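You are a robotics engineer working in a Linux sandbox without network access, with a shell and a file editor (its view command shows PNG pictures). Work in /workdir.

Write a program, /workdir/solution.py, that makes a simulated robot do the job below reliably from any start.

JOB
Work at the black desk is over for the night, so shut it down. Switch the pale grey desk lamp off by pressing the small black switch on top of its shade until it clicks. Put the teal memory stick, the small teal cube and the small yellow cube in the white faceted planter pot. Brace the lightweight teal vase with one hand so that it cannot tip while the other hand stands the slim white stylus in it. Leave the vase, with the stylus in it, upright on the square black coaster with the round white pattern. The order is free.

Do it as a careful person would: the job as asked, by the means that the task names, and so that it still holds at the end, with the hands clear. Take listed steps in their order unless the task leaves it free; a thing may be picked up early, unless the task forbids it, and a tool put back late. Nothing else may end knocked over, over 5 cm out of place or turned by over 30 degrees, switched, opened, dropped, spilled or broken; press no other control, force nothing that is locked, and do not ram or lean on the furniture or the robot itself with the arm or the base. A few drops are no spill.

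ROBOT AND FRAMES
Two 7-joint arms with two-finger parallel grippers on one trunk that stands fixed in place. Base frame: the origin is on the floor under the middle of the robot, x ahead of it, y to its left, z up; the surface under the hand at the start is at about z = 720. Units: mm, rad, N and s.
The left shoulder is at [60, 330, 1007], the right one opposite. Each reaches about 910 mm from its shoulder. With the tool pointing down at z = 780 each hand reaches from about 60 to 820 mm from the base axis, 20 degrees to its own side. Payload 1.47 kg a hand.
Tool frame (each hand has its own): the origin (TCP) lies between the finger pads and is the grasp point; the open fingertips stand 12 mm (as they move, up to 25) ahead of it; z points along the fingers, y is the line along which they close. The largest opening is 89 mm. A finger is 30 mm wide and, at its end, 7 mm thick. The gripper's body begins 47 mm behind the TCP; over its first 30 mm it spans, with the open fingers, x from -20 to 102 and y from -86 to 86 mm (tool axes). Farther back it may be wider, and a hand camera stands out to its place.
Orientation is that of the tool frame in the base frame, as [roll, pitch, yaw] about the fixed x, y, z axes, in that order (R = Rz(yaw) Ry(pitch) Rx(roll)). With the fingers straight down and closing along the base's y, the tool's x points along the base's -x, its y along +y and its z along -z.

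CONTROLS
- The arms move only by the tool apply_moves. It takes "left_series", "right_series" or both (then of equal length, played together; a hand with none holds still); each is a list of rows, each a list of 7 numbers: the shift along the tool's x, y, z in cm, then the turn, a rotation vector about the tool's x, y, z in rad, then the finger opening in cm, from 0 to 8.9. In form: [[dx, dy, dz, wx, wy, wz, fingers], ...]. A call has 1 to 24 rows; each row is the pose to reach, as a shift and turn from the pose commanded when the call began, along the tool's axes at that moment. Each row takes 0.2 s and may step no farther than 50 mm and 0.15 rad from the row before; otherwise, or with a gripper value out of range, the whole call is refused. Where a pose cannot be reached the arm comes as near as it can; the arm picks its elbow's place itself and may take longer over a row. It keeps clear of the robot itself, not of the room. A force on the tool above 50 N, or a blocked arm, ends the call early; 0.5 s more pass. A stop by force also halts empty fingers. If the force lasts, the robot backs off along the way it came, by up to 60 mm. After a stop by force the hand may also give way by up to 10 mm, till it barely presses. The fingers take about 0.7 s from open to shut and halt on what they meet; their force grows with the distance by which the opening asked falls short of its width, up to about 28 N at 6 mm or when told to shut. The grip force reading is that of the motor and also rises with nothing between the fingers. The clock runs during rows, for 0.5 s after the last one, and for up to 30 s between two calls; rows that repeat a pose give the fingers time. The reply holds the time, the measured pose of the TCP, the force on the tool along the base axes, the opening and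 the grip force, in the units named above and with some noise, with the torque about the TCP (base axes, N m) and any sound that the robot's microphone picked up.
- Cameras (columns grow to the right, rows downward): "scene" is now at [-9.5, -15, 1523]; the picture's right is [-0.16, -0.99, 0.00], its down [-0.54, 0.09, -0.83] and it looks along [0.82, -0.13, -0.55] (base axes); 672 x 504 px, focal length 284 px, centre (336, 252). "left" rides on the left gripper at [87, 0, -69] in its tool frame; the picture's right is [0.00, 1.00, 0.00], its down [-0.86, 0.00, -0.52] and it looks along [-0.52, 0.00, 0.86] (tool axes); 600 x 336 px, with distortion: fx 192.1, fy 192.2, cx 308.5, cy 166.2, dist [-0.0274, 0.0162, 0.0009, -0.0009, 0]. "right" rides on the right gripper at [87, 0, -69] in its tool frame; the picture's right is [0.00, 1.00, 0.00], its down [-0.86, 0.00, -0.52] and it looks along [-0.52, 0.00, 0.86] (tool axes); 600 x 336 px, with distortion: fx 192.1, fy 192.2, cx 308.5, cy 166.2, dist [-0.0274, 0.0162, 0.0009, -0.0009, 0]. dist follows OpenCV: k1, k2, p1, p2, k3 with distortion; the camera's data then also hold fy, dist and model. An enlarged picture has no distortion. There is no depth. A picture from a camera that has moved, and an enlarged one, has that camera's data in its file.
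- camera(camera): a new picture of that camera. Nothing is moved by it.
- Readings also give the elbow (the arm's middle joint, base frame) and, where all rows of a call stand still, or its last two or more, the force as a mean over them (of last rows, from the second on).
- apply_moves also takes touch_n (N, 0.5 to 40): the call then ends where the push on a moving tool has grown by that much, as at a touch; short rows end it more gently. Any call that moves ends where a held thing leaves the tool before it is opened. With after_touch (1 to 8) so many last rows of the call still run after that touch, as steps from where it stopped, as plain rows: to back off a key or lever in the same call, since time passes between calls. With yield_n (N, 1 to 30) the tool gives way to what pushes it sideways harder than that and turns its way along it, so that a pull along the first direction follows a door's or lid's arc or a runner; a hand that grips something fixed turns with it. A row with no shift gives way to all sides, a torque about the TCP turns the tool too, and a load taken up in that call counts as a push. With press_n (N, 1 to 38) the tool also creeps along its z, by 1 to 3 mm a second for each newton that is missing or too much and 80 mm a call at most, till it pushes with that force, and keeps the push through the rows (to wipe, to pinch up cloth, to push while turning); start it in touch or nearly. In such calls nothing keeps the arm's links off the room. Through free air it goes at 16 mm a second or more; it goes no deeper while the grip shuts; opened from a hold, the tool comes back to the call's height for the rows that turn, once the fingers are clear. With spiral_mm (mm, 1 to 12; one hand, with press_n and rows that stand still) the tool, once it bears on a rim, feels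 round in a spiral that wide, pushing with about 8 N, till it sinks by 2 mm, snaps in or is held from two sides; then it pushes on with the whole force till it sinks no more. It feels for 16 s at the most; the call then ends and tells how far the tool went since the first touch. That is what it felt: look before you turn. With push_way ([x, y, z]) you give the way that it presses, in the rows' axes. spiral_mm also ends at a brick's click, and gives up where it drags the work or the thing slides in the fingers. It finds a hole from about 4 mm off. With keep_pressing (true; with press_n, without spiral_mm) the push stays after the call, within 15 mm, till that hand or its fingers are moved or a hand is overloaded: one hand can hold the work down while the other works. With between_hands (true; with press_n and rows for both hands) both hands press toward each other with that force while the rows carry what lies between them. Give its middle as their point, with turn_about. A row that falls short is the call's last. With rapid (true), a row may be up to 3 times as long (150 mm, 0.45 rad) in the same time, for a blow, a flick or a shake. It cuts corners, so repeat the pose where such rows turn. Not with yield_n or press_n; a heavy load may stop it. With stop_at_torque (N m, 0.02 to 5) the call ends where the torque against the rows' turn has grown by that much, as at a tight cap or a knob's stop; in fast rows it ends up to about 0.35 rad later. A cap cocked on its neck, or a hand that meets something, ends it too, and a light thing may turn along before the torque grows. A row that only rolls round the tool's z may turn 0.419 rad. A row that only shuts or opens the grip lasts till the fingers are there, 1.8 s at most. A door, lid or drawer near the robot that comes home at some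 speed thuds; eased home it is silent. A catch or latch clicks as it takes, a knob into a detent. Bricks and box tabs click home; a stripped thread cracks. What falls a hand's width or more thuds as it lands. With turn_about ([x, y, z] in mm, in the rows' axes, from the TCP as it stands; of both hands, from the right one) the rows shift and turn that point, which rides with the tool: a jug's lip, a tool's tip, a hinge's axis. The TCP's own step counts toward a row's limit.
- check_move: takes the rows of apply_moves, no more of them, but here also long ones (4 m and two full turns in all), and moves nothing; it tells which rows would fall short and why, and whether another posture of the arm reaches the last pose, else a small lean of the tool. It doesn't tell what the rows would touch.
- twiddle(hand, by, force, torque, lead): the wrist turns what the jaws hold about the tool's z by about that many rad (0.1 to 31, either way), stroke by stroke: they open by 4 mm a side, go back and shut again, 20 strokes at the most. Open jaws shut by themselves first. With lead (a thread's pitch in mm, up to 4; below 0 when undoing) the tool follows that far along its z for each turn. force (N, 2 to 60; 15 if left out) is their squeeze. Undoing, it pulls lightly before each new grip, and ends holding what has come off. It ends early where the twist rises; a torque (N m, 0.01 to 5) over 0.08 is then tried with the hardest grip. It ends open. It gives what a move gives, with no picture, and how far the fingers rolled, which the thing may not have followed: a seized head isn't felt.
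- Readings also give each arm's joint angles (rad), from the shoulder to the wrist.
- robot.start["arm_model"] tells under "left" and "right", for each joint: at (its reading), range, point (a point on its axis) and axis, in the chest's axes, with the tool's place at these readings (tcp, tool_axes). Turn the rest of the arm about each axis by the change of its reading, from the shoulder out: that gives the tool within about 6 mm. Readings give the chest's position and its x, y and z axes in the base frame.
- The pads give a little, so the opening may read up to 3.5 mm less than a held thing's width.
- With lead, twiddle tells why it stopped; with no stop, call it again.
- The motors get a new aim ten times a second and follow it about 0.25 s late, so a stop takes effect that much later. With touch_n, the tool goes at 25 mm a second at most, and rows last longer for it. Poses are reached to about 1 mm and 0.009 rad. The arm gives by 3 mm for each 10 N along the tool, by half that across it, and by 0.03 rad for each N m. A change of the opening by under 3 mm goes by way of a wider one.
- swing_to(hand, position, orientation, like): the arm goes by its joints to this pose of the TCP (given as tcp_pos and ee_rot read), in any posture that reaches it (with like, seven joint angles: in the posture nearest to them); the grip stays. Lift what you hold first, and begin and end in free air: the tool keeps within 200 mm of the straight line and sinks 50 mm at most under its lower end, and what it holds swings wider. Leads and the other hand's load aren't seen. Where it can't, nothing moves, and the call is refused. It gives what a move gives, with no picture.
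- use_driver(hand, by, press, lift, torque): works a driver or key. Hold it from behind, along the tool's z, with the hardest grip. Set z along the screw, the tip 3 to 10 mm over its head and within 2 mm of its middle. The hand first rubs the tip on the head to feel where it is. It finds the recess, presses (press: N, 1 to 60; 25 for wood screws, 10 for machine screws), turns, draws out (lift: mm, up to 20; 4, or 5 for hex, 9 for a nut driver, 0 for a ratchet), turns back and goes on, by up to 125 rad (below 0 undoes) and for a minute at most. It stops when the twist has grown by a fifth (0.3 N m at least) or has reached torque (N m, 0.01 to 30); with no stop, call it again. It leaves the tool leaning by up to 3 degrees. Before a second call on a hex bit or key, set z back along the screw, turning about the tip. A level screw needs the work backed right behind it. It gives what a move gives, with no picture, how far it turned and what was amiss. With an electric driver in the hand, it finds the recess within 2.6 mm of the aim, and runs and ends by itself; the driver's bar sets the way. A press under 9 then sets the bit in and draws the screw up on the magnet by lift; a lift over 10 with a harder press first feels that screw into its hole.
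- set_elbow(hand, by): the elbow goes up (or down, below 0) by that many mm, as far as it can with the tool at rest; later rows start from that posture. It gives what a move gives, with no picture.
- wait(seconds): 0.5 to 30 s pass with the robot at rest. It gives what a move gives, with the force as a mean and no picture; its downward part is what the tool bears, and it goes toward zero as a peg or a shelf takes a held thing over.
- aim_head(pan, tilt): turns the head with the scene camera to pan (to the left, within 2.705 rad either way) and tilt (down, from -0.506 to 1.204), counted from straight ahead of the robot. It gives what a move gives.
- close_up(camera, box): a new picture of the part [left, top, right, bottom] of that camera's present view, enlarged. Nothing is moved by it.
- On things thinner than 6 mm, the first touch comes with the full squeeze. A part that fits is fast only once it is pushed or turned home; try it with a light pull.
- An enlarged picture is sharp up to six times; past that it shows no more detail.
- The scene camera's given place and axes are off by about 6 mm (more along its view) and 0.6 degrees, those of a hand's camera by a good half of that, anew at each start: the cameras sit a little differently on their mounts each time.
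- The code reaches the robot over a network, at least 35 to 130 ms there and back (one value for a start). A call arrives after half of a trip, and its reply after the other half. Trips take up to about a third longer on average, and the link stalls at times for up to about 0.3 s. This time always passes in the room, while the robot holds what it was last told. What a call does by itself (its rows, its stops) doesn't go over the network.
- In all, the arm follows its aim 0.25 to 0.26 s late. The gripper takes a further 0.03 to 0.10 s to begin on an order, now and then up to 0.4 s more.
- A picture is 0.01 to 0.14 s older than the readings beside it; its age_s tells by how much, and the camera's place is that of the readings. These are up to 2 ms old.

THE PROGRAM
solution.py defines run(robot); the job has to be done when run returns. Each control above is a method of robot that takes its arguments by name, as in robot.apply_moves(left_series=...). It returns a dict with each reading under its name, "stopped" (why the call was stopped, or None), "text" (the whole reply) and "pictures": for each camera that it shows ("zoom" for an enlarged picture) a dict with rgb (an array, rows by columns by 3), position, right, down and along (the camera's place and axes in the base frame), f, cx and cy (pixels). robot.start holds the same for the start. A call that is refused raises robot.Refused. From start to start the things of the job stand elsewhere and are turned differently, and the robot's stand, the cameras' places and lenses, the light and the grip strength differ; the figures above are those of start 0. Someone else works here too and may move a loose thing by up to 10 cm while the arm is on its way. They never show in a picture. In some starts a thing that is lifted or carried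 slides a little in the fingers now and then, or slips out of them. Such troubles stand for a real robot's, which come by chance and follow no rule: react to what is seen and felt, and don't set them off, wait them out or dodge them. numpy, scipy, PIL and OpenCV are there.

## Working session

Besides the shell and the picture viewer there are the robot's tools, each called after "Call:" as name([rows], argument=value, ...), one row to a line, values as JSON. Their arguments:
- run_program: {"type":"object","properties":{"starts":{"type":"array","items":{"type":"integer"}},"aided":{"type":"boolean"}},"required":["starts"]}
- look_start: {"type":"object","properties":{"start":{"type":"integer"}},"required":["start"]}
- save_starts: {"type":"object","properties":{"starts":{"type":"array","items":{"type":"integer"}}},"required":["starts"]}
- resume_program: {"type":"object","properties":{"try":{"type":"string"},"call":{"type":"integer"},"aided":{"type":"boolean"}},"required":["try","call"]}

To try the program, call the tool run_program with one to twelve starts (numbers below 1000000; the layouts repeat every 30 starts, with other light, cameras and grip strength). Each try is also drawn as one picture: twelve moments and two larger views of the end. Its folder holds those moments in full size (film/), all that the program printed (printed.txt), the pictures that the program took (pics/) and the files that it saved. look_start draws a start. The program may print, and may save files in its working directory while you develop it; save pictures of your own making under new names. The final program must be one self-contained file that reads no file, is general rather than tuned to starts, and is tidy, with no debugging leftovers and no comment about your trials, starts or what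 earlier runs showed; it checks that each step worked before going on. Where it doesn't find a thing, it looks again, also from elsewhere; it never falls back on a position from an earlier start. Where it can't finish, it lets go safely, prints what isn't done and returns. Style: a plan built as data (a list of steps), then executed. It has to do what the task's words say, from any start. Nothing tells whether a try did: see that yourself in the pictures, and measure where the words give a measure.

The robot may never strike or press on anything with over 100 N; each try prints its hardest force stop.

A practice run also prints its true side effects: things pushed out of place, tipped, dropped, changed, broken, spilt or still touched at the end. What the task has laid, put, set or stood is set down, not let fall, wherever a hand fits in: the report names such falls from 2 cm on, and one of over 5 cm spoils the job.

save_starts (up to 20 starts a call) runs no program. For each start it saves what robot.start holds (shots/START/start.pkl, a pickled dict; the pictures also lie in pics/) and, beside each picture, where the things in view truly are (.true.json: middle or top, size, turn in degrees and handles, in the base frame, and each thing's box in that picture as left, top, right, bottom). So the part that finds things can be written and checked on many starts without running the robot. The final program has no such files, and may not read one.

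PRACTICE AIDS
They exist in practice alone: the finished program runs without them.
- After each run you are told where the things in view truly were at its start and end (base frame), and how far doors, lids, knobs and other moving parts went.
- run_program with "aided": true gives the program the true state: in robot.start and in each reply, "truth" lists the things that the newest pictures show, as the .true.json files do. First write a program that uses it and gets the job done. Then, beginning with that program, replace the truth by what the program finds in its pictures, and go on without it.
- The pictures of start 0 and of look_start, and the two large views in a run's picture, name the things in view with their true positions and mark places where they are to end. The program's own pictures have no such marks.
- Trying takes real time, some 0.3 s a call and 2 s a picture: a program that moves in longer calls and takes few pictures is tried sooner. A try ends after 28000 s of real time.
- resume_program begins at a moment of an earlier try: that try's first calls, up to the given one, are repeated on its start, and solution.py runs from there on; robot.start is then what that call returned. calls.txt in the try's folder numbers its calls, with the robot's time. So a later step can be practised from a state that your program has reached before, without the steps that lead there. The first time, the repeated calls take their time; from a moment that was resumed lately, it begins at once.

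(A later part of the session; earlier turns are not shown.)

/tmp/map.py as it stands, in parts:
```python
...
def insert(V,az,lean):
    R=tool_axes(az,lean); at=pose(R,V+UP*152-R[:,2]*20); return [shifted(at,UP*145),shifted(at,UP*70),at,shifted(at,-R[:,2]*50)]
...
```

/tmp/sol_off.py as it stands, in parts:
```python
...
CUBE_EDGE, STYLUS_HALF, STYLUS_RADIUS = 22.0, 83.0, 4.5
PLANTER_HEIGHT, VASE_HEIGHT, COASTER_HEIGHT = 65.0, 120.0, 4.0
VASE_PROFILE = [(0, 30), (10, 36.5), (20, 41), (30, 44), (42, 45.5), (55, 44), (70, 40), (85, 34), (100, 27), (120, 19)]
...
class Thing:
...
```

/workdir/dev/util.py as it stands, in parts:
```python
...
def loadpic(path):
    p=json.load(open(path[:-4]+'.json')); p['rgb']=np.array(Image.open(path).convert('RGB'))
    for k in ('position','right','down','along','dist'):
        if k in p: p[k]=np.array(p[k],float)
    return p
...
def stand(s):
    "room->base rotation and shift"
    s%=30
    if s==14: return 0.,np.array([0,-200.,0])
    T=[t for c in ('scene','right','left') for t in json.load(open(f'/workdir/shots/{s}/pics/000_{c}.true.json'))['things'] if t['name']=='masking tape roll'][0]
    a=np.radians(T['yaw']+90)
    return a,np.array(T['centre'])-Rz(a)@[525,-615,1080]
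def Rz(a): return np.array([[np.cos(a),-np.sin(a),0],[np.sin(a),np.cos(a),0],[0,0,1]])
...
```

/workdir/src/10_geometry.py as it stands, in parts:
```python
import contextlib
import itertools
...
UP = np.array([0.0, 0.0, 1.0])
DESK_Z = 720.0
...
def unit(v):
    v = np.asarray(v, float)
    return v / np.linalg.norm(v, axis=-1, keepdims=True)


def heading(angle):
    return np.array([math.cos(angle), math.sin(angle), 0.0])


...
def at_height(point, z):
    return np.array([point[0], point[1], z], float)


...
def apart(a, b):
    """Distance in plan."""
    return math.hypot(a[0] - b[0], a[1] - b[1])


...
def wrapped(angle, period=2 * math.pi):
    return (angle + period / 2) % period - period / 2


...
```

View /workdir/pics/m.png

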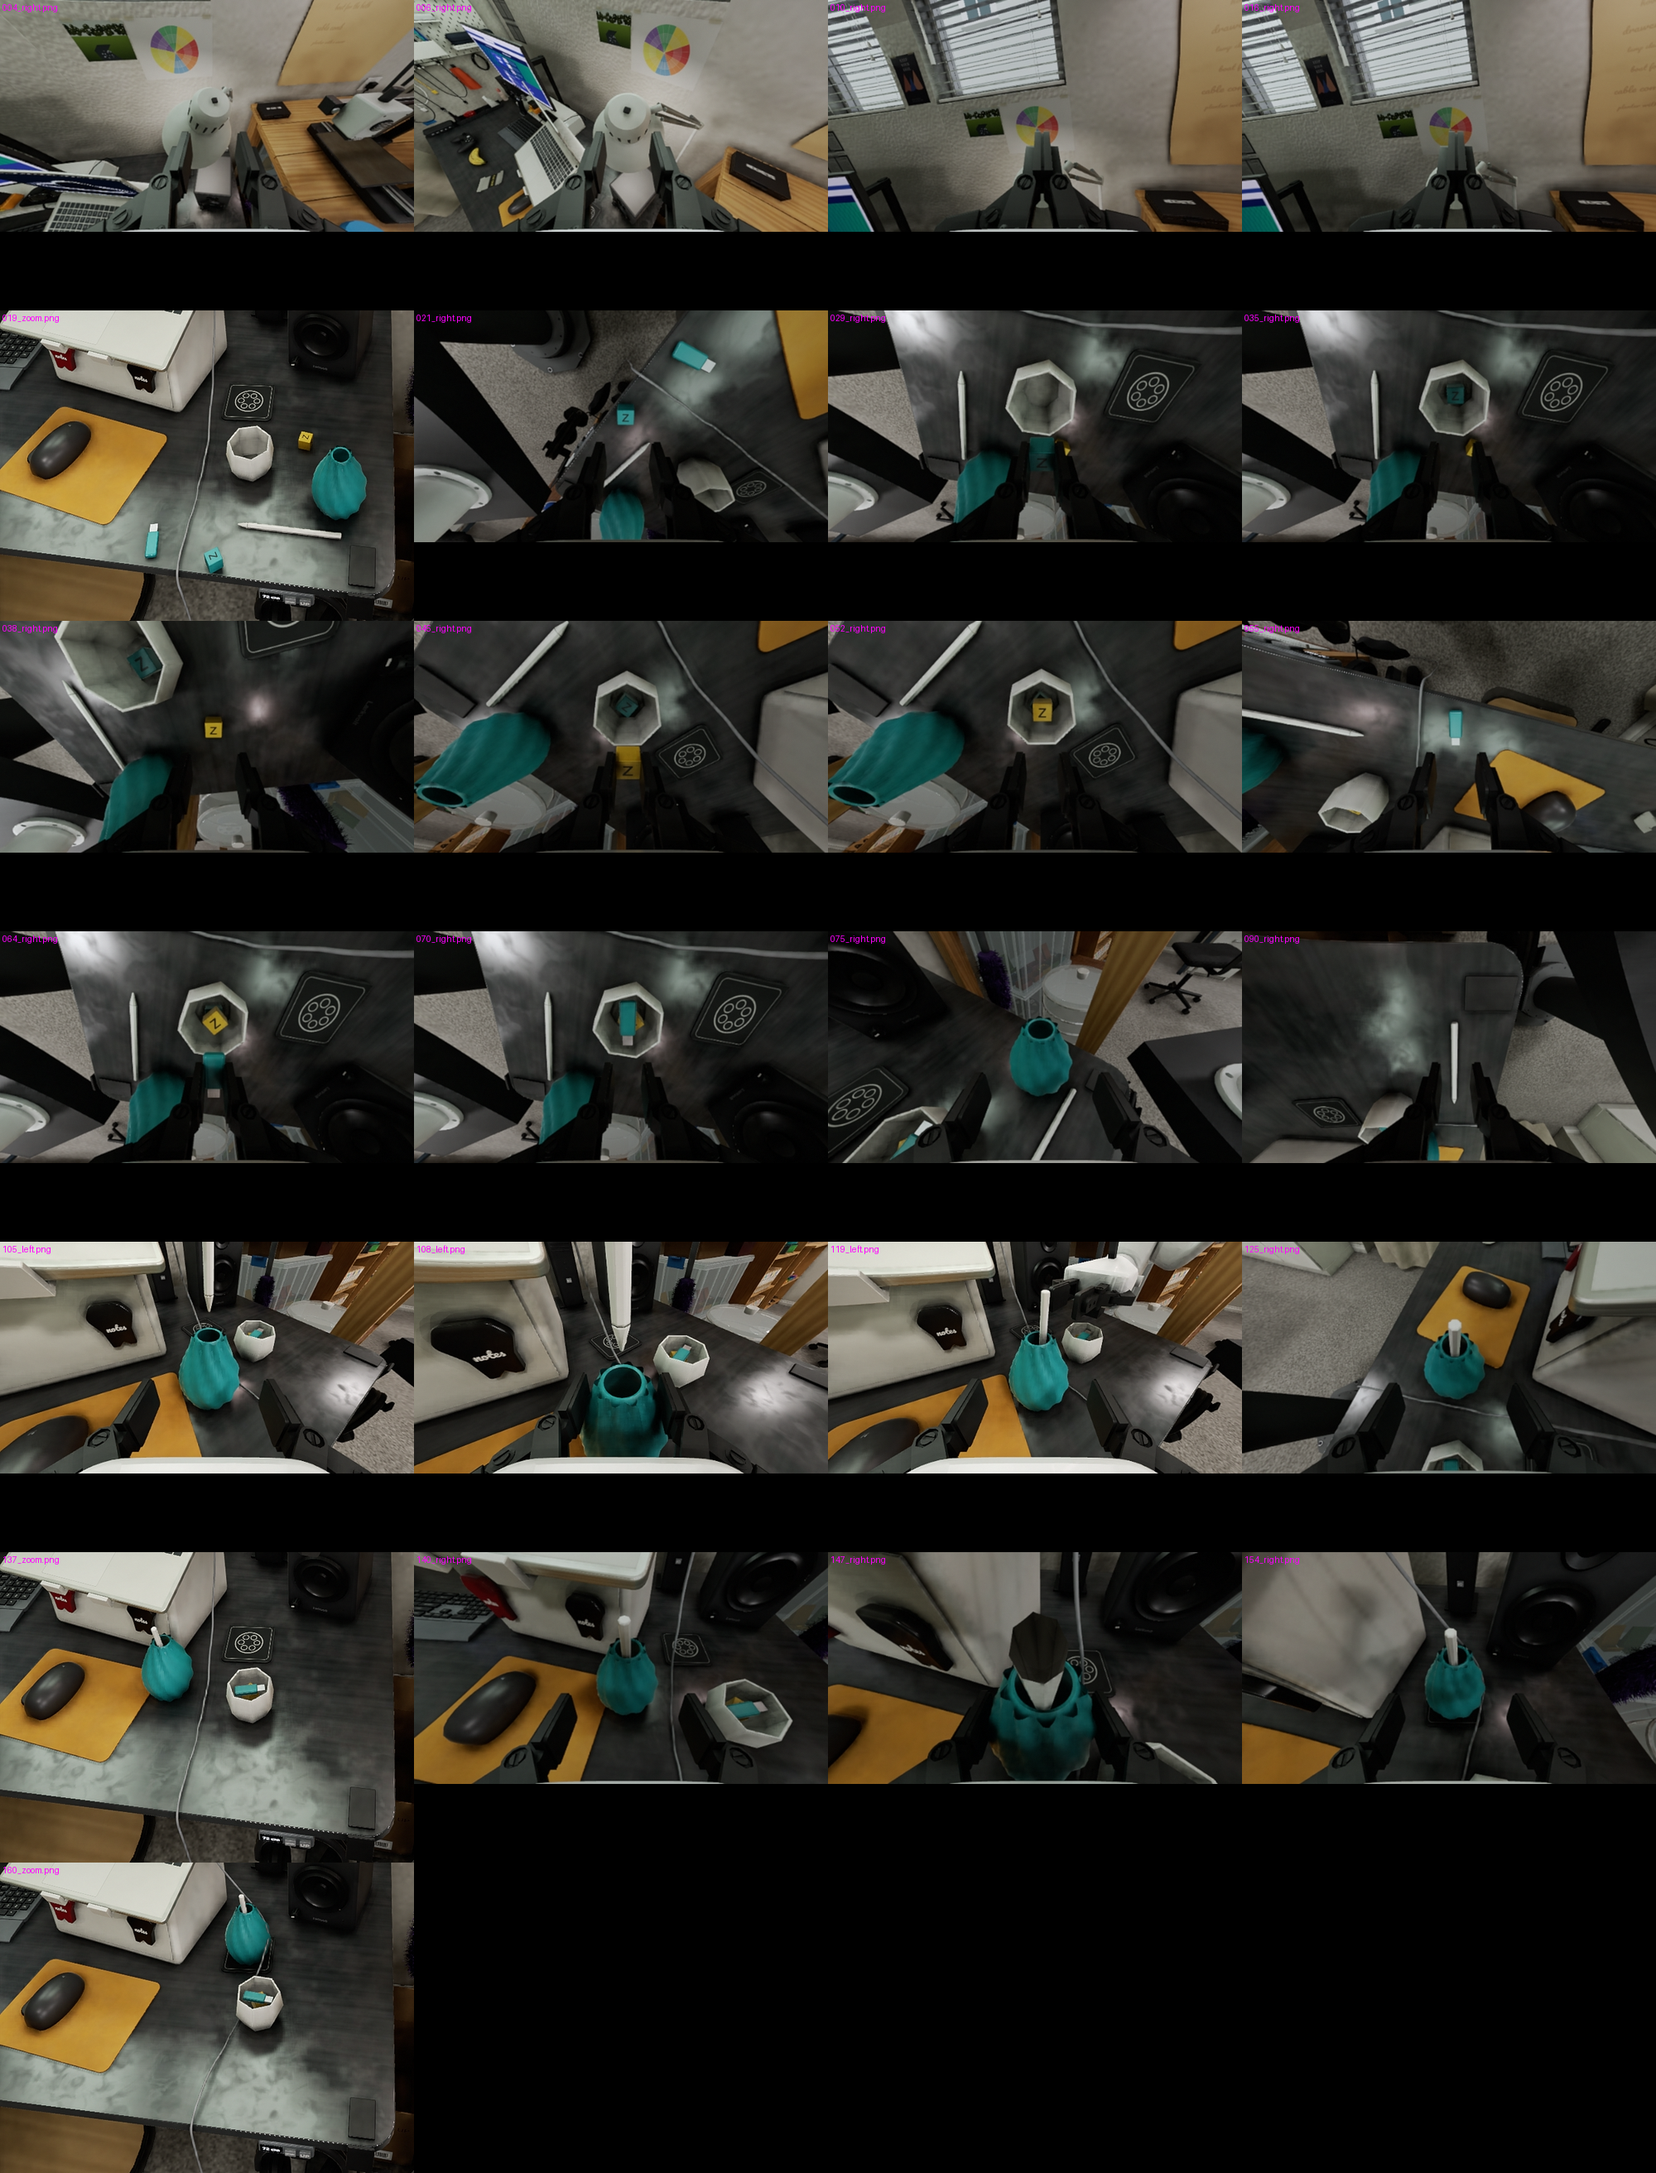

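```bash
cd /workdir && cp -r src src_v1 && python3 - <<'E'
import sys; sys.path.insert(0,'dev')
from util import *
import glob
def crop(f,box,k=5): 
    im=Image.open(f).convert('RGB').crop(box); return np.array(im.resize((im.width*k,im.height*k),Image.BICUBIC))
R='runs/010_start59/pics/'
a=[crop(R+'019_zoom.png',(350,110,470,290)),crop(R+'029_right.png',(240,50,360,230)),crop(R+'070_right.png',(250,40,370,220))]
b=[crop(R+'036_right.png',(70,0,270,140),3),crop(R+'004_right.png',(260,110,360,180),6),crop(R+'006_right.png',(260,120,360,190),6)]
M=np.vstack([np.hstack(a),np.hstack(b)]); Image.fromarray(np.clip(M*1.25,0,255).astype(np.uint8)).save('pics/m.png')
E
ls runs/010_start59/pics/*.png | xargs -n1 basename | tr '\n' ' '; head -c 1500 runs/010_start59/state.jsonl | tail -c 900
```

```text
000_left.png 000_right.png 000_scene.png 004_right.png 006_right.png 010_right.png 016_right.png 019_zoom.png 021_right.png 029_right.png 035_right.png 038_right.png 045_right.png 052_right.png 055_right.png 064_right.png 070_right.png 075_right.png 090_right.png 105_left.png 108_left.png 119_left.png 125_right.png 137_zoom.png 140_right.png 147_right.png 154_right.png 160_zoom.png 9, -0.904, 0.869, 0.935], "right_elbow": [65.6, -318.7, 1304.2], "chest position": [0.0, -0.1, 1007.2], "chest axes": [[1.0, 0.0, 0.0], [0.0, 1.0, 0.0], [0.0, 0.0, 1.0]], "head pan, tilt": [-0.677, 0.552], "truth": [{"name": "desk lamp switch", "centre": [640.0, -635.0, 1421.0], "handles": [[639.0, -635.0, 1423.0]], "moves": "slides", "axis": [0.4, -0.1, -0.91], "now": -0.0, "shut_open": [0.0, 2.0]}, {"name": "memory stick", "centre": [495.0, -168.0, 724.0], "size": [53.0, 18.0, 8.0], "yaw": -31.0, "tilt": 0, "foot_top_z": [720.0, 728.0]}, {"name": "printed planter", "centre": [517.0, -364.0, 752.0], "size":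 [86.0, 84.0, 65.0], "yaw": -170.0, "tilt": 0, "foot_top_z": [720.0, 785.0]}, {"name": "test cube", "centre": [406.0, -226.0, 731.0], "size": [22.0, 22.0, 22.0], "yaw": -8.0, "tilt": 0, "foot_top_z": [720.0, 742.0]}, {"name": "test cube", "centre": [496.0, -470.0, 731.0], "size": [22.Traceback (most recent call last):
  File "<stdin>", line 8, in <module>
  File "<stdin>", line 5, in crop
    fp = builtins.open(filename, "rb")
FileNotFoundError: [Errno 2] No such file or directory: 'runs/010_start59/pics/036_right.png'
```

View /workdir/pics/m.png

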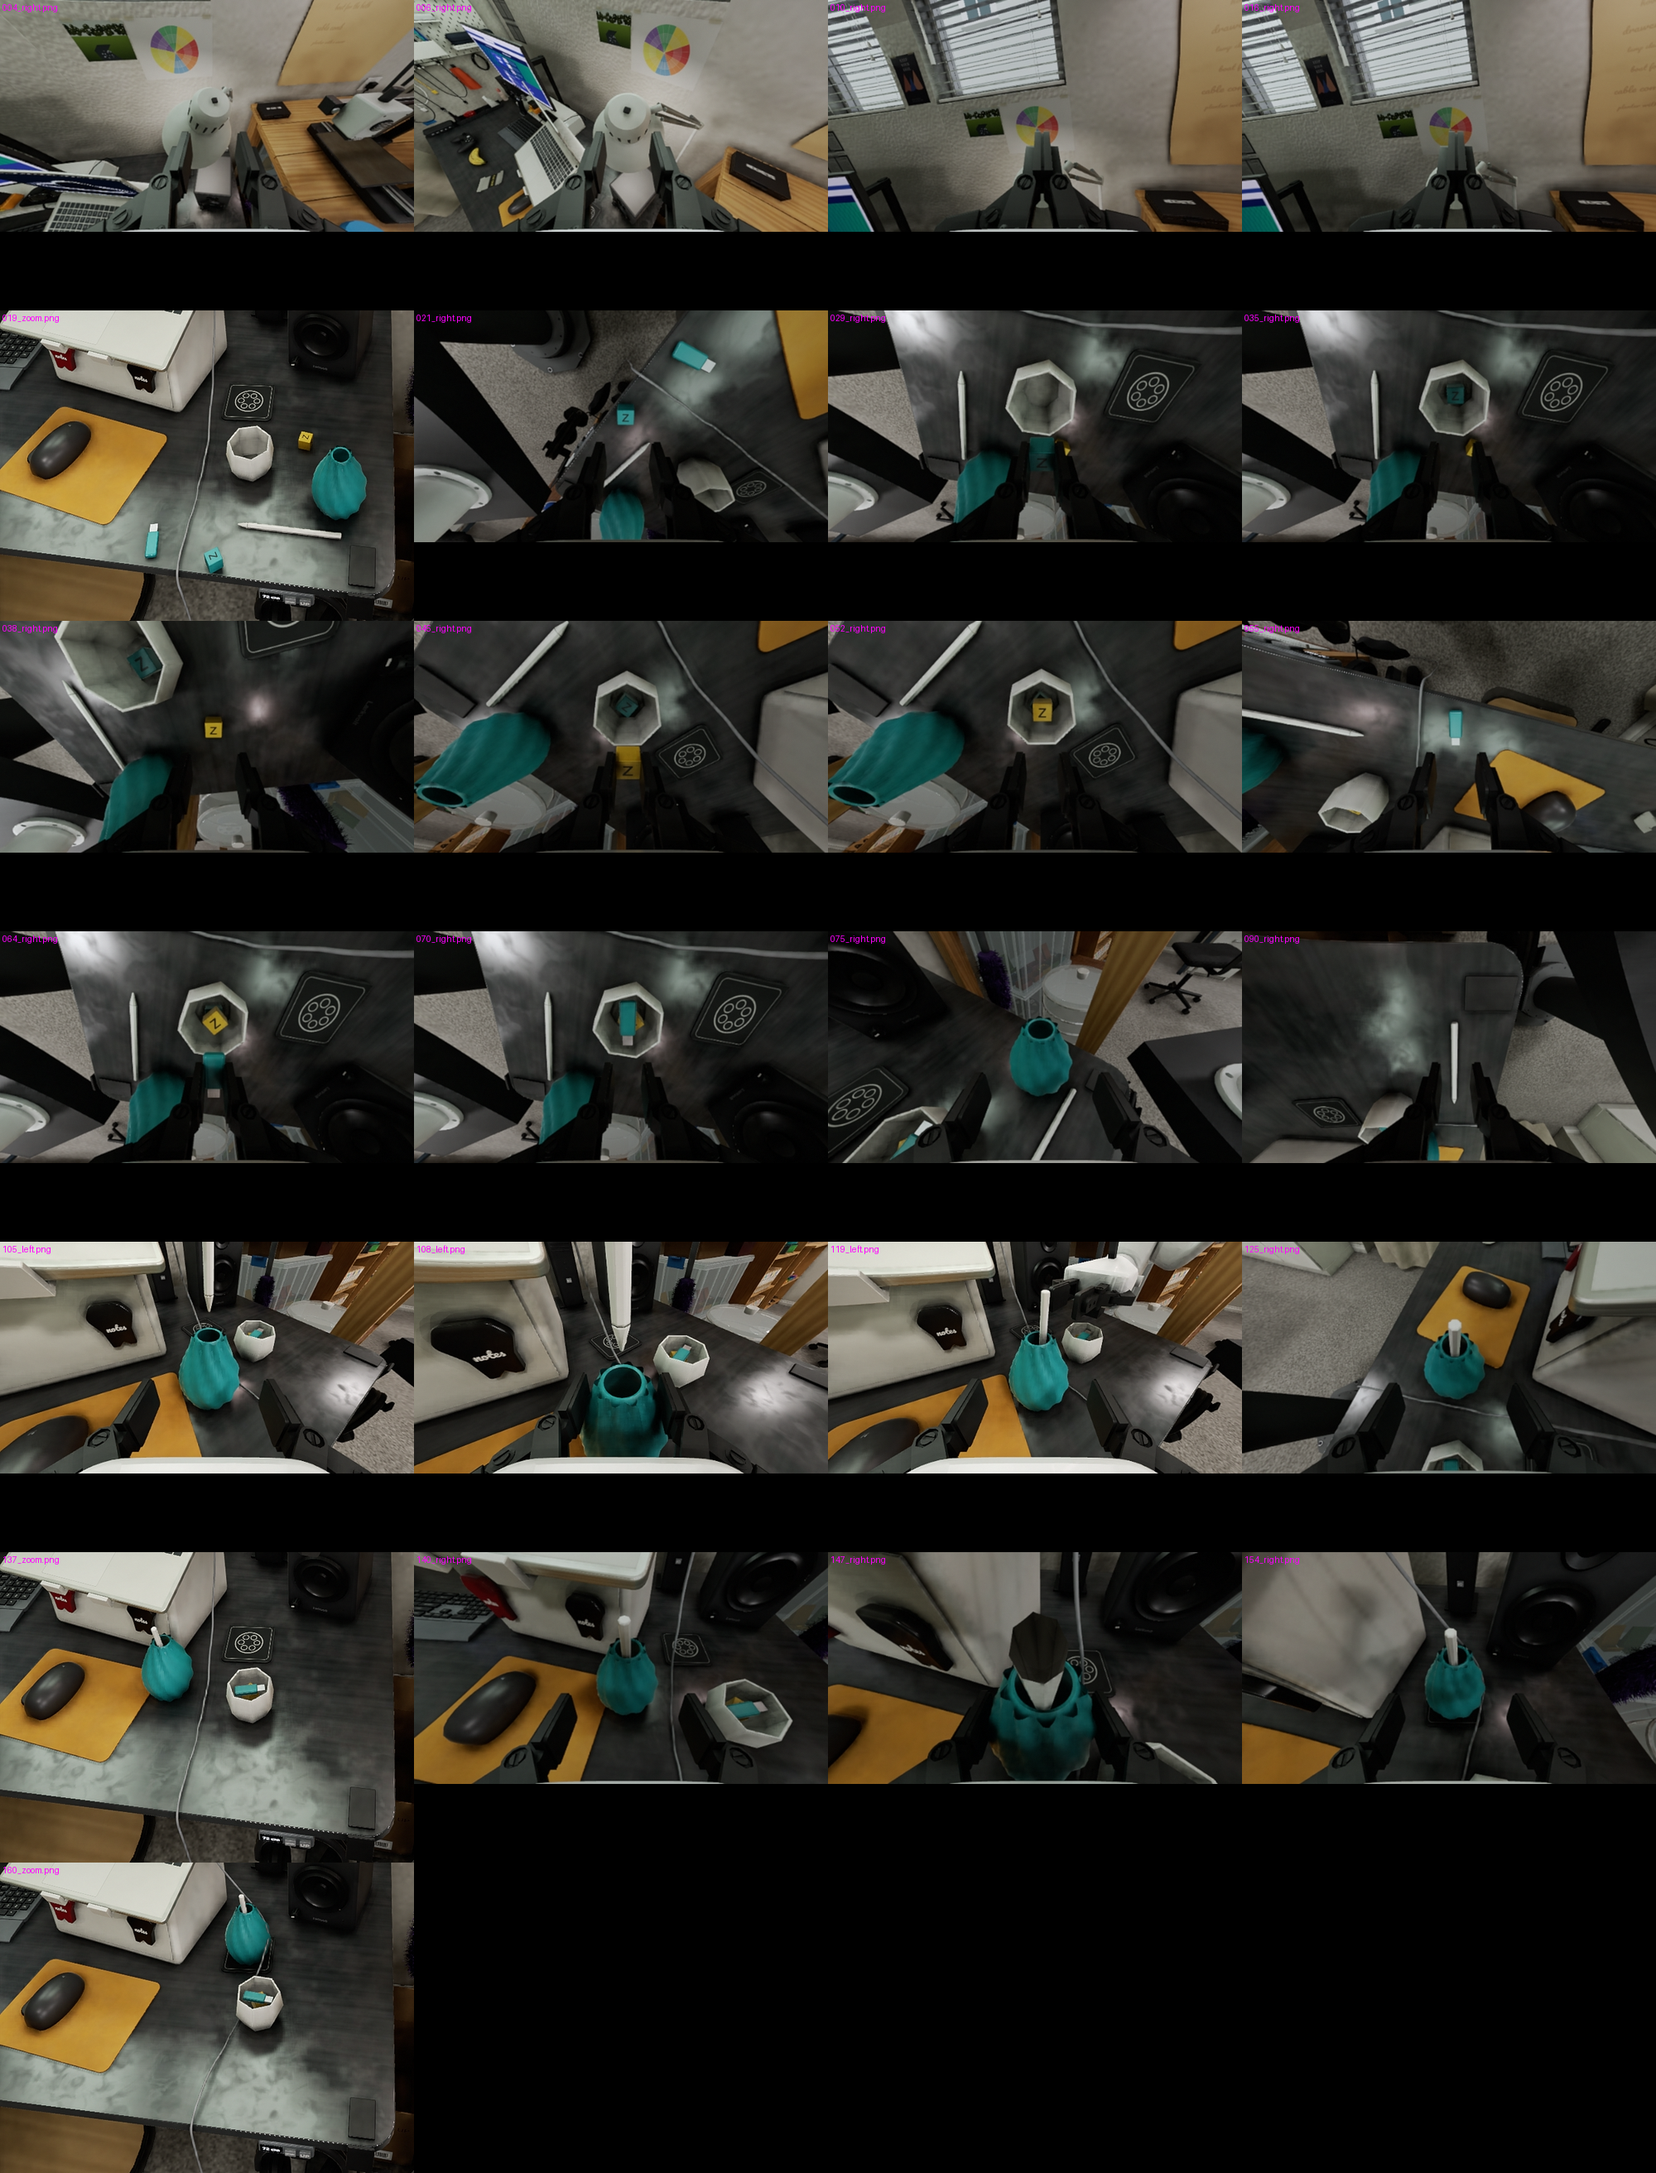

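```bash
cd /workdir && python3 - <<'E'
import sys; sys.path.insert(0,'dev')
from util import *
def crop(f,box,k=5): 
    im=Image.open(f).convert('RGB').crop(box); return np.array(im.resize((im.width*k,im.height*k),Image.BICUBIC))
R='runs/010_start59/pics/'
a=[crop(R+'019_zoom.png',(350,110,470,290)),crop(R+'029_right.png',(240,50,360,230)),crop(R+'070_right.png',(250,40,370,220))]
b=[crop(R+'038_right.png',(70,0,270,140),3),crop(R+'004_right.png',(260,110,360,180),6),crop(R+'006_right.png',(260,120,360,190),6)]
M=np.vstack([np.hstack(a),np.hstack(b)]); Image.fromarray(np.clip(M*1.25,0,255).astype(np.uint8)).resize((1440,1056)).save('pics/m2.png')
E
```

```text
(no output)
```

View /workdir/pics/m2.png

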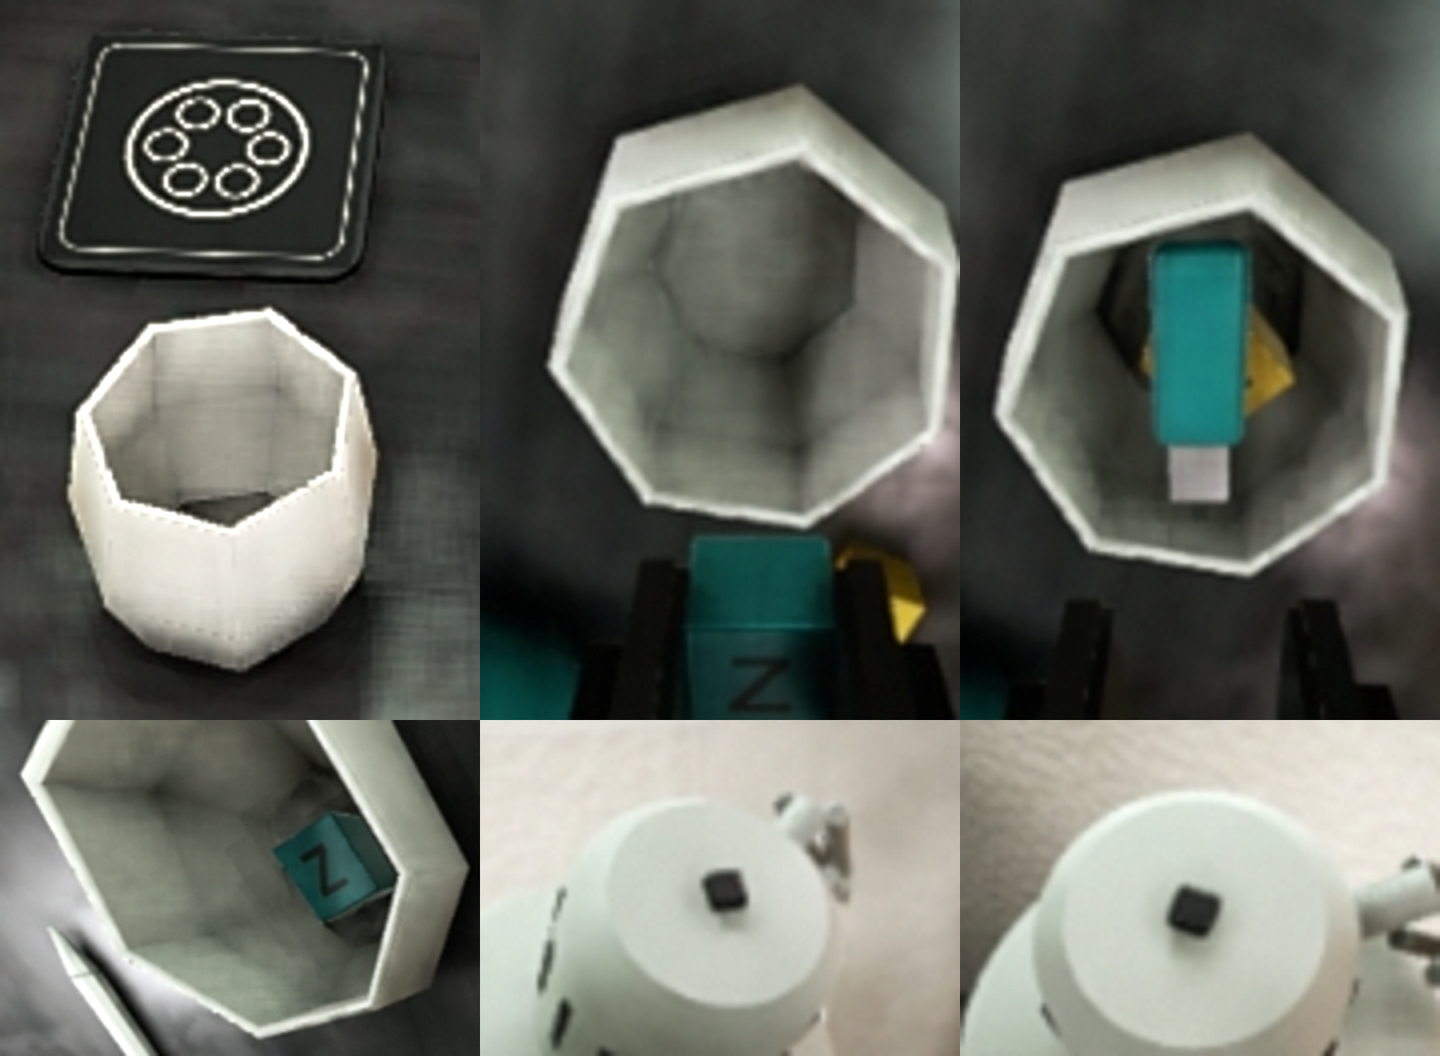

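```bash
cd /workdir && cat > src/40_view.py <<'E'


# ---------------------------------------------------------------- pictures

# How strongly a pixel has each tint; a step of one is a clear difference.
TINTS = {
    "teal": lambda r, g, b: 7 * (np.minimum(g, b) - r) / (np.maximum(g, b) + 40),
    "yellow": lambda r, g, b: 7 * np.maximum(np.minimum(2 * g - r - b, 2 * (r - b)), 0) / (r + 40),
    "orange": lambda r, g, b: 6 * (r - b) / (r + 40),
    "white": lambda r, g, b: 4 * np.log(np.minimum(np.minimum(r, g), b) + 25),
    "light": lambda r, g, b: 4 * np.log((r + g + b) / 3 + 25),
}


class View:
    """A picture, freed of distortion, with its camera's data; `offset` corrects the camera's place."""

    def __init__(self, picture, offset=0.0):
        self.rgb = np.asarray(picture["rgb"], np.float32)
        self.position = np.array(picture["position"], float) + offset
        self.axes = np.array([picture["right"], picture["down"], picture["along"]], float)
        self.focal = np.array([picture["f"], picture.get("fy", picture["f"])])
        self.centre = np.array([picture["cx"], picture["cy"]]) - 0.5
        self.size = np.array(self.rgb.shape[1::-1])
        self.shown = np.ones(self.rgb.shape[:2], np.float32)
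        self.tints = {}
        if picture.get("dist") is not None:
            lens = np.array([[self.focal[0], 0, self.centre[0]], [0, self.focal[1], self.centre[1]], [0, 0, 1]])
            self.rgb, self.shown = (cv2.undistort(layer, lens, np.array(picture["dist"], float))
                                    for layer in (self.rgb, self.shown))

    def pixels(self, points):
        local = (np.asarray(points, float) - self.position) @ self.axes.T
        return local[..., :2] / np.maximum(local[..., 2:], 1) * self.focal + self.centre

    def ray(self, pixel):
        return unit(np.append((pixel - self.centre) / self.focal, 1) @ self.axes)

    def scale(self, point):
        """Pixels to the millimetre at a point."""
        return self.focal[0] / max((point - self.position) @ self.axes[2], 30)

    def box(self, points):
        """The part of the picture that holds the points, as close_up takes it."""
        pixels = self.pixels(points)
        corners = np.clip([np.floor(pixels.min(0)), np.ceil(pixels.max(0))], 0, self.size)
        return [int(value) for value in corners.ravel()]

    def tint(self, name, blur=0.7):
        if (name, blur) not in self.tints:
            plain = TINTS[name](*np.moveaxis(cv2.GaussianBlur(self.rgb, (0, 0), 0.5), -1, 0))
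            self.tints[name, blur] = cv2.GaussianBlur(plain, (0, 0), blur)
        return self.tints[name, blur]

    def read(self, layer, pixels):
        """A layer's values at these pixels; NaN where the picture does not show them."""
        where = np.clip(pixels, -9, 9999).reshape(-1, pixels.shape[-2], 2).astype(np.float32)
        values, shown = (cv2.remap(one, where, None, cv2.INTER_LINEAR) for one in (layer, self.shown))
        return np.where(shown > 0.99, values, np.nan).reshape(pixels.shape[:-1])

    def without(self, *clouds):
        """The same view, less what the hull of each cloud of points covers."""
        view = copy.copy(self)
        view.shown = self.shown.copy()
        for cloud in clouds:
            hull = cv2.convexHull(np.clip(self.pixels(cloud), -9999, 9999).round().astype(np.int32))
            cv2.fillConvexPoly(view.shown, hull, 0.0)
        return view


def meeting_point(sightings):
    """Where two of the sight lines (origin, direction) meet at a fair angle, or None."""
    for (a, u), (b, v) in itertools.combinations(sightings[::-1], 2):
        if u @ v < math.cos(radians(18)):
            s, t = np.linalg.lstsq(np.column_stack([u, -v]), b - a, rcond=None)[0]
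            if math.dist(a + s * u, b + t * v) < 4:
                return (a + s * u + b + t * v) / 2
    return None
E
cat > src/45_finding.py <<'E'


# ---------------------------------------------------------------- how things look

def corners(x, y, z):
    return np.array(list(itertools.product(x, y, z)), float)


def hoops(profile, sides=20):
    """The corners of a turned shape, from its (height, radius) pairs."""
    return np.array([r * heading(2 * math.pi * k / sides) + z * UP for z, r in profile for k in range(sides)])


def rounded(half_x, half_y, radius, z):
    return (corners((radius - half_x, half_x - radius), (radius - half_y, half_y - radius), (z,))[:, None]
            + hoops([(0, radius)], 12)).reshape(-1, 3)


# A mark is the outline of some corners: a patch of its tint, a hole in it, or a thin line of it.
Mark = namedtuple("Mark", "form tint corners weight", defaults=[1.0])
# A blob is the thing's rough plan at some level: what lies within `half` of a stroke or, with a radius, of a ring.
Blob = namedtuple("Blob", "level stroke radius half")
# `turns` are the yaws to try, `slack` how far the blob may lie from the thing, `least` the match that counts as found.
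Look = namedtuple("Look", "blob turns slack least marks")

CUBE = corners((-11, 11), (-11, 11), (0, CUBE_EDGE))
VASE = hoops(VASE_PROFILE)
PLANTER = hoops([(0, 27), (18, 42), (40, 43), (PLANTER_HEIGHT, 37)], 7)
STYLUS = hoops([(-STYLUS_HALF, 1), (15 - STYLUS_HALF, STYLUS_RADIUS), (STYLUS_HALF, STYLUS_RADIUS)], 8)[:, ::-1] + STYLUS_RADIUS * UP
VASE_MOUTH = Mark("hole", "light", hoops([(VASE_HEIGHT, 13.3)]), 0.5)
LOOKS = {
    "teal cube": Look(Blob(11, 0, 0, 10), range(0, 90, 15), 5, 0.6, [Mark("patch", "teal", CUBE)]),
    "yellow cube": Look(Blob(11, 0, 0, 10), range(0, 90, 15), 5, 0.6, [Mark("patch", "yellow", CUBE)]),
    "memory stick": Look(Blob(4, 0, 0, 10), range(0, 360, 15), 8, 0.6, [
        Mark("patch", "teal", corners((-26.5, 14.5), (-9, 9), (0, 8))),
        Mark("patch", "white", corners((14.5, 26.5), (-6, 6), (2, 6)), 0.4)]),
    "stylus": Look(Blob(4, 78, 0, 3.5), (0, 180), 3, 0.65, [Mark("patch", "white", STYLUS)]),
    "planter": Look(Blob(42, 0, 0, 40), range(0, 50, 10), 10, 0.5, [
        Mark("patch", "white", PLANTER), Mark("line", "white", hoops([(PLANTER_HEIGHT, 36)], 7))]),
    "vase": Look(Blob(50, 0, 0, 42), (0,), 12, 0.5, [Mark("patch", "teal", VASE), VASE_MOUTH]),
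    "coaster": Look(Blob(4, 0, 27, 1.5), range(0, 90, 3), 3, 0.45, [
        Mark("line", "white", hoops([(COASTER_HEIGHT, 27)], 32)), Mark("line", "white", rounded(44, 44, 6, COASTER_HEIGHT))]),
    "mouse pad": Look(Blob(2, 28, 0, 85), (-10, 0, 10), 25, 0.45, [Mark("patch", "orange", rounded(122.5, 95, 12, 2))]),
}


# ---------------------------------------------------------------- finding things

COMPASS = np.array([heading(angle)[:2] for angle in np.radians(np.arange(1, 360, 7.5))])


def outlines(pixels, count=64):
    """Points spread evenly round the hull of each set of pixels (n, m, 2), and the outward normals there."""
    rows = np.arange(len(pixels))[:, None]
    hull = pixels[rows, (pixels @ COMPASS.T).argmax(1)]
    hull = np.concatenate([hull, hull[:, :1]], axis=1)
    along = np.cumsum(np.linalg.norm(np.diff(hull, axis=1, prepend=hull[:, :1]), axis=2) + 1e-6, axis=1)
    along = (along / along[:, -1:] + 2 * rows).ravel()
    points, ahead = (np.stack([np.interp((np.arange(count) + share) / count + 2 * rows, along, hull[..., k].ravel())
                               for k in (0, 1)], axis=-1) for share in (0.49, 0.51))
    return points, unit(ahead - points + 1e-12)[..., ::-1] * (1, -1)


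def match(view, marks, frames, reach=1.5):
    """How well the marks fit the picture, up to 1, at each of the frames; `reach` is the fit's slack in pixels."""
    total = 0.0
    for form, tint, points, weight in marks:
        on, outward = outlines(view.pixels(points @ frames[:, :3, :3].transpose(0, 2, 1) + frames[:, None, :3, 3]))
        layer, step = view.tint(tint, reach / 2), outward * (reach + (form == "line"))
        inner, outer = view.read(layer, on - step), view.read(layer, on + step)
        if form == "line":
            contrast = 1.5 * (view.read(layer, on) - np.maximum(inner, outer) / 2 - (inner + outer) / 4)
        else:
            contrast = inner - outer if form == "patch" else outer - inner
        seen = np.mean(np.isfinite(contrast), axis=1)
        total += weight * np.nansum(np.tanh(contrast), axis=1) / contrast.shape[1] / np.maximum(0.3 + 0.7 * seen, 0.6)
    return total / sum(mark.weight for mark in marks)


def settle(view, marks, frames_at, guesses, steps, slack):
    """Slides the marks from the best of the guesses to where they fit best; gives the match and the settings.

    frames_at turns rows of settings into frames; `steps` are the settings' changes for about a millimetre."""
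    guesses, moves = np.array(guesses, float), np.array(list(itertools.product((0, -1, 1), repeat=len(steps)))) * steps
    scale = view.scale(frames_at(guesses)[0, :3, 3])
    stride = slack / 2
    tries = (guesses[:, None] + stride * moves).reshape(-1, len(steps))
    for _ in range(40):
        reach = max(round(stride * scale * 1.5) / 1.5, 1.5)
        scores = match(view, marks, frames_at(tries), reach)
        if scores.argmax() == 0:
            if stride < 0.3:
                break
            stride /= 2
        tries = tries[scores.argmax()] + stride * moves
    return scores.max(), tries[0]


def standing_frames(settings):
    """Frames on the desk from rows of x, y and yaw."""
    frames = np.tile(np.eye(4), (len(settings), 1, 1))
    frames[:, :3, :3] = Rotation.from_rotvec(settings[:, 2:] * UP).as_matrix()
    frames[:, :3, 3] = settings * (1, 1, 0) + DESK_Z * UP
    return frames


def blob_places(view, look, middle, radius, allowed, count=4):
    """The likeliest places (x, y, yaw) of a thing within so far of `middle`, by its rough plan."""
    level, stroke, ring, half = look.blob
    cell, rim = max(half / 5, 1.5), max(half / 2, 4)
    extent = math.ceil((stroke + ring + half + 1.5 * rim) / cell)
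    offsets = np.arange(-extent - radius // cell, extent + radius // cell + 1) * cell
    plan = at_height(middle, DESK_Z + level) + np.stack(np.meshgrid(offsets, offsets, [0], indexing="ij"), axis=-1)[:, :, 0]
    layer = view.read(view.tint(look.marks[0].tint), view.pixels(plan))
    if np.isnan(layer).all():
        return []
    layer = np.nan_to_num(layer, nan=np.nanpercentile(layer, 30)).astype(np.float32)
    u, v = np.mgrid[-extent:extent + 1, -extent:extent + 1] * cell
    yaws = np.arange(0, math.pi, 0.75 * half / stroke if stroke > half else 0.26) if stroke else [0.0]
    responses = []
    for yaw in yaws:
        along, across = u * math.cos(yaw) + v * math.sin(yaw), v * math.cos(yaw) - u * math.sin(yaw)
        off = np.abs(np.hypot(np.maximum(np.abs(along) - stroke, 0), across) - ring)
        inner, outer = off <= half, np.abs(off - half - rim) <= rim / 2
        responses.append(cv2.filter2D(layer, -1, (inner / inner.sum() - outer / outer.sum()).astype(np.float32)))
    best = np.max(responses, axis=0)[extent:-extent, extent:-extent]
    i, j = np.nonzero(best == ndimage.maximum_filter(best, size=int((half + 10) / cell) * 2 + 1))
    order = np.argsort(-best[i, j])[:60]
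    i, j = i[order] + extent, j[order] + extent
    good = allowed(plan[i, j])
    return [(*plan[a, b, :2], yaws[np.argmax([one[a, b] for one in responses])]) for a, b in zip(i[good], j[good])][:count]


def fit_thing(view, name, place):
    """Fits a thing's marks near a rough place (x, y, yaw); gives the match and the thing."""
    look = LOOKS[name]
    guesses = [np.add(place, (0, 0, radians(turn))) for turn in look.turns]
    size = np.abs(look.marks[-1].corners[:, 0]).max() if len(look.turns) > 1 else np.inf
    score, (x, y, yaw) = settle(view, look.marks, standing_frames, guesses, (1, 1, 1 / size), look.slack)
    return score, Thing(name, (x, y, DESK_Z), yaw)


def find_thing(view, name, middle, radius, allowed):
    """The best fit of a thing within so far of `middle`, at places that are allowed; gives the match and the thing."""
    fits = [fit_thing(view, name, place) for place in blob_places(view, LOOKS[name], middle, radius, allowed)]
    return max(fits, key=lambda fit: fit[0], default=(0.0, None))
E
sed -i 's/^import contextlib/import contextlib\nimport copy/' src/10_geometry.py
cat > dev/data.py <<'E'
"the saved pictures with truth"
import sys,os,glob,time; sys.path.insert(0,'/workdir/dev')
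from util import *
def load_src(upto='99'):
    S={}; exec(compile(''.join(open(f).read() for f in sorted(glob.glob('/workdir/src/*.py')) if os.path.basename(f)[:2]<=upto),'src','exec'),S); return S
TN={'memory stick':'memory stick','printed planter':'planter','printed vase':'vase','stylus':'stylus','coaster':'coaster'}
def named(truth,cubes):
    out={TN[t['name']]:t for t in truth if t['name'] in TN}; c=[t for t in truth if t['name']=='test cube']
    if len(c)==2 and cubes: out.update(zip(cubes,c))
    return out
def notes(run):
    pics=[f for f in sorted(glob.glob(f'/workdir/runs/{run}/pics/*.png')) if '/000_' not in f]; s=int(run.split('start')[1])
    a,t=stand(s); desk=np.eye(4); desk[:3,:3]=Rz(a); desk[:3,3]=t+Rz(a)@[280,-395,0]; cubes=None
    for l in open(f'/workdir/runs/{run}/state.jsonl'):
        n=json.loads(l); n['file']=pics[n['pic']-1]; n['true_desk']=desk; n['T']=named(n.get('truth',[]),n.get('cubes')); n['run']=run; n['tag']=run+'/'+os.path.basename(n['file'])[:-4]; yield n
def runs(): return [os.path.basename(os.path.dirname(f)) for f in sorted(glob.glob('/workdir/runs/*/state.jsonl')) if os.path.basename(os.path.dirname(f))>='008']
def draw(S,view,marks,frame,im,col=(255,0,255),k=1):
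    for m in marks:
        on,_=S['outlines'](view.pixels(S['carry'](frame,m.corners))[None],48)
        for p in on[0]: cv2.circle(im,tuple(np.clip((p+.5)*k-.5,-999,9999).round().astype(int)),0 if k<3 else 1,col,-1)
E
cat > dev/v1.py <<'E'
from data import *
S=load_src('45'); globals().update(S)
for run in runs():
  for n in notes(run):
    if run=='010_start31' and n['time']>178: break
    if n['what'][0] not in('survey','spot'): continue
    v=View(loadpic(n['file'])); out=[]; t0=time.time()
    names=list(n['T']) if n['what'][0]=='survey' else [n['what'][2]]
    for name in names:
        t=n['T'].get(name)
        if not t or t['foot_top_z'][0]>724.5 or name!='planter' and apart(t['centre'],n['T']['planter']['centre'])<30: continue
        c=np.array(t['centre'])
        sc,th=find_thing(v,name,c,130,lambda p:np.ones(len(p),bool))
        if th is None: out.append(name+' none'); continue
        e=th.foot-c; per={'planter':2*np.pi/7,'memory stick':2*np.pi,'stylus':2*np.pi}.get(name,np.pi/2)
        if n['what'][0]=='spot':
            h=n['what'][1]; R=Rotation.from_euler('xyz',n[h+'_ee_rot']).as_matrix(); y=R[:,1]; e=np.array([e@np.cross(UP,y)*-1,e@y])
        out.append(f"{name.replace('memory ','')[:6]} {sc:.2f} ({e[0]:.1f},{e[1]:.1f},{0 if name=='vase' else np.degrees(wrapped(th.yaw-np.radians(t['yaw']),per)):.0f})")
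    print(n['tag'][4:],f'{time.time()-t0:.1f}s',' '.join(out))
E
export OMP_NUM_THREADS=1; python3 -W ignore dev/v1.py
```

```text
start0/018_zoom 2.9s stick 0.69 (13.5,-1.0,178) plante 0.82 (10.7,-11.8,13) vase 0.98 (13.3,-13.4,0) stylus 0.97 (12.2,-13.7,-0) coaste 0.92 (13.7,-13.1,0) teal c 0.97 (10.6,-13.8,1) yellow 0.82 (11.7,-13.1,4)
start0/020_right 0.1s teal c 0.98 (-2.2,-2.9,-1)
start0/028_right 0.3s plante 0.80 (-1.0,-3.4,13)
start0/038_right 0.1s yellow 0.78 (-0.8,-2.8,-0)
start0/045_right 0.3s plante 0.17 (-58.2,29.3,-9)
start0/056_right 0.3s stick 0.93 (-0.3,-2.1,0)
start0/066_right 0.3s plante 0.15 (-58.7,28.7,-9)
start0/075_right 0.3s vase 0.97 (-0.6,-2.8,0)
start0/084_right 0.3s vase 0.97 (-0.4,-2.9,0)
start0/087_right 1.3s stylus 1.00 (-1.8,-2.8,-1)
start0/100_left 0.4s vase 0.93 (-6.0,0.3,0)
start0/117_right 0.4s vase 0.86 (-0.9,-3.1,0)
start0/123_right 0.5s coaste 0.61 (0.4,-2.3,0)
start0/001_zoom 3.0s stick 0.87 (10.2,-13.2,3) plante 0.83 (11.2,-11.8,12) vase 0.98 (13.6,-13.4,0) stylus 0.97 (11.2,-14.6,0) coaste 0.88 (13.7,-12.9,0) teal c 0.97 (10.6,-13.8,2) yellow 0.81 (11.3,-12.5,3)
start31/020_zoom 3.2s stick 0.63 (13.8,5.5,178) plante 0.84 (-2.5,3.4,14) vase 0.96 (-2.8,5.4,0) stylus 0.92 (-3.9,3.6,0) coaste 0.64 (-3.4,3.9,-0) teal c 0.94 (-0.2,3.9,1) yellow 0.88 (-1.0,5.4,-1)
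start31/022_right 0.1s teal c 0.93 (1.8,3.1,0)
start31/030_right 0.3s plante 0.76 (1.2,3.9,14)
start31/040_right 0.1s yellow 0.79 (1.6,3.4,-8)
start31/047_right 0.3s plante 0.23 (140.1,20.5,-11)
start31/056_right 0.4s stick 0.56 (12.8,4.1,180)
start31/067_zoom 3.0s stick 0.48 (2.8,4.5,12) plante 0.87 (-2.7,3.8,13) vase 0.96 (-3.0,5.0,0) stylus 0.90 (-0.4,3.9,-0) coaste 0.64 (-3.4,3.6,-0)
start31/070_right 0.3s stick 0.51 (7.2,2.2,4)
start31/080_zoom 2.5s stick 0.48 (2.8,4.2,13) plante 0.87 (-2.5,3.8,13) vase 0.96 (-2.8,5.2,0) stylus 0.90 (0.0,4.1,-0) coaste 0.65 (-3.4,3.8,0)
start31/082_right 0.4s stick 0.50 (6.7,1.7,6)
start31/092_zoom 2.5s stick 0.50 (5.0,0.8,-2) plante 0.87 (-2.7,3.8,13) vase 0.96 (-3.0,5.2,0) stylus 0.90 (0.0,4.1,-0) coaste 0.65 (-3.4,3.8,0)
start31/096_right 0.3s vase 0.96 (1.2,4.0,0)
start31/112_right 1.2s stylus 0.93 (-5.3,3.1,-180)
start47/018_zoom 2.9s stick 0.51 (12.5,7.8,178) plante 0.79 (-1.4,6.9,13) vase 0.98 (-0.9,5.6,0) stylus 0.98 (-2.1,5.6,-0) coaste 0.90 (0.6,7.5,0) teal c 0.95 (-3.0,7.9,-2) yellow 0.81 (1.4,7.8,-2)
start47/021_right 0.2s teal c 0.92 (-0.9,-2.8,0)
start47/028_right 0.3s plante 0.12 (30.6,-19.9,12)
start47/038_right 0.1s yellow 0.70 (0.4,-2.6,-2)
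start47/045_right 0.3s plante 0.19 (-61.1,66.6,-4)
start47/055_right 0.4s stick 0.61 (-1.0,12.1,179)
start47/070_right 0.4s stick 0.95 (0.9,-2.2,-0)
start47/078_right 0.3s plante 0.12 (145.0,-1.5,-1)
start47/091_right 0.4s vase 0.89 (1.4,-3.2,0)
start47/107_right 1.2s stylus 1.00 (2.1,-2.5,-1)
start47/118_left 0.4s vase 0.64 (4.3,4.4,0)
start47/138_right 0.4s vase 0.83 (1.0,-3.1,0)
start47/144_right 0.5s coaste 0.02 (91.3,17.5,2)
start47/155_zoom 2.4s plante 0.82 (-1.4,6.8,13) vase 0.80 (-1.3,7.3,0) stylus 0.52 (129.2,16.9,140) coaste 0.07 (4.9,41.4,-42)
start47/158_right 0.4s vase 0.67 (-0.3,-4.8,0)
start47/164_right 0.5s coaste 0.35 (1.8,2.6,-1)
start47/171_right 0.3s vase 0.60 (-1.7,-2.7,0)
start47/177_zoom 1.1s plante 0.83 (-1.2,6.8,13) vase 0.71 (3.6,8.8,0) coaste 0.03 (-16.5,38.4,3)
start59/019_zoom 2.9s stick 0.63 (-8.2,7.0,-178) plante 0.88 (0.5,1.7,12) vase 0.92 (0.9,5.2,0) stylus 0.96 (2.2,3.4,-1) coaste 0.59 (-0.2,1.5,-1) teal c 0.95 (3.7,1.2,-3) yellow 0.81 (1.9,3.0,3)
start59/021_right 0.1s teal c 0.95 (0.5,1.5,-0)
start59/029_right 0.2s plante 0.39 (0.9,2.0,14)
start59/038_right 0.1s yellow 0.80 (1.5,1.7,1)
start59/045_right 0.3s plante 0.12 (94.7,94.4,-22)
start59/055_right 0.3s stick 0.68 (-13.4,1.9,180)
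start59/064_right 0.2s plante 0.15 (-53.2,41.5,-14)
start59/075_right 0.3s vase 0.95 (2.2,-0.4,0)
start59/090_right 1.1s stylus 1.00 (2.3,1.2,-0)
start59/105_left 0.4s vase 0.96 (-1.8,-3.7,0)
start59/125_right 0.3s vase 0.83 (1.1,1.5,0)
start59/137_zoom 2.3s plante 0.92 (0.9,1.4,12) vase 0.80 (0.2,0.2,0) stylus 0.69 (52.9,-114.8,-163) coaste 0.60 (-0.2,1.5,-1)
start59/140_right 0.3s vase 0.82 (1.2,0.2,0)
start59/147_right 0.5s coaste 0.39 (1.4,0.4,-0)
start59/154_right 0.4s vase 0.77 (-2.0,0.2,0)
start59/160_zoom 1.2s plante 0.86 (0.3,2.3,11) vase 0.78 (1.7,-0.2,0) coaste 0.12 (-89.6,32.6,18)
```

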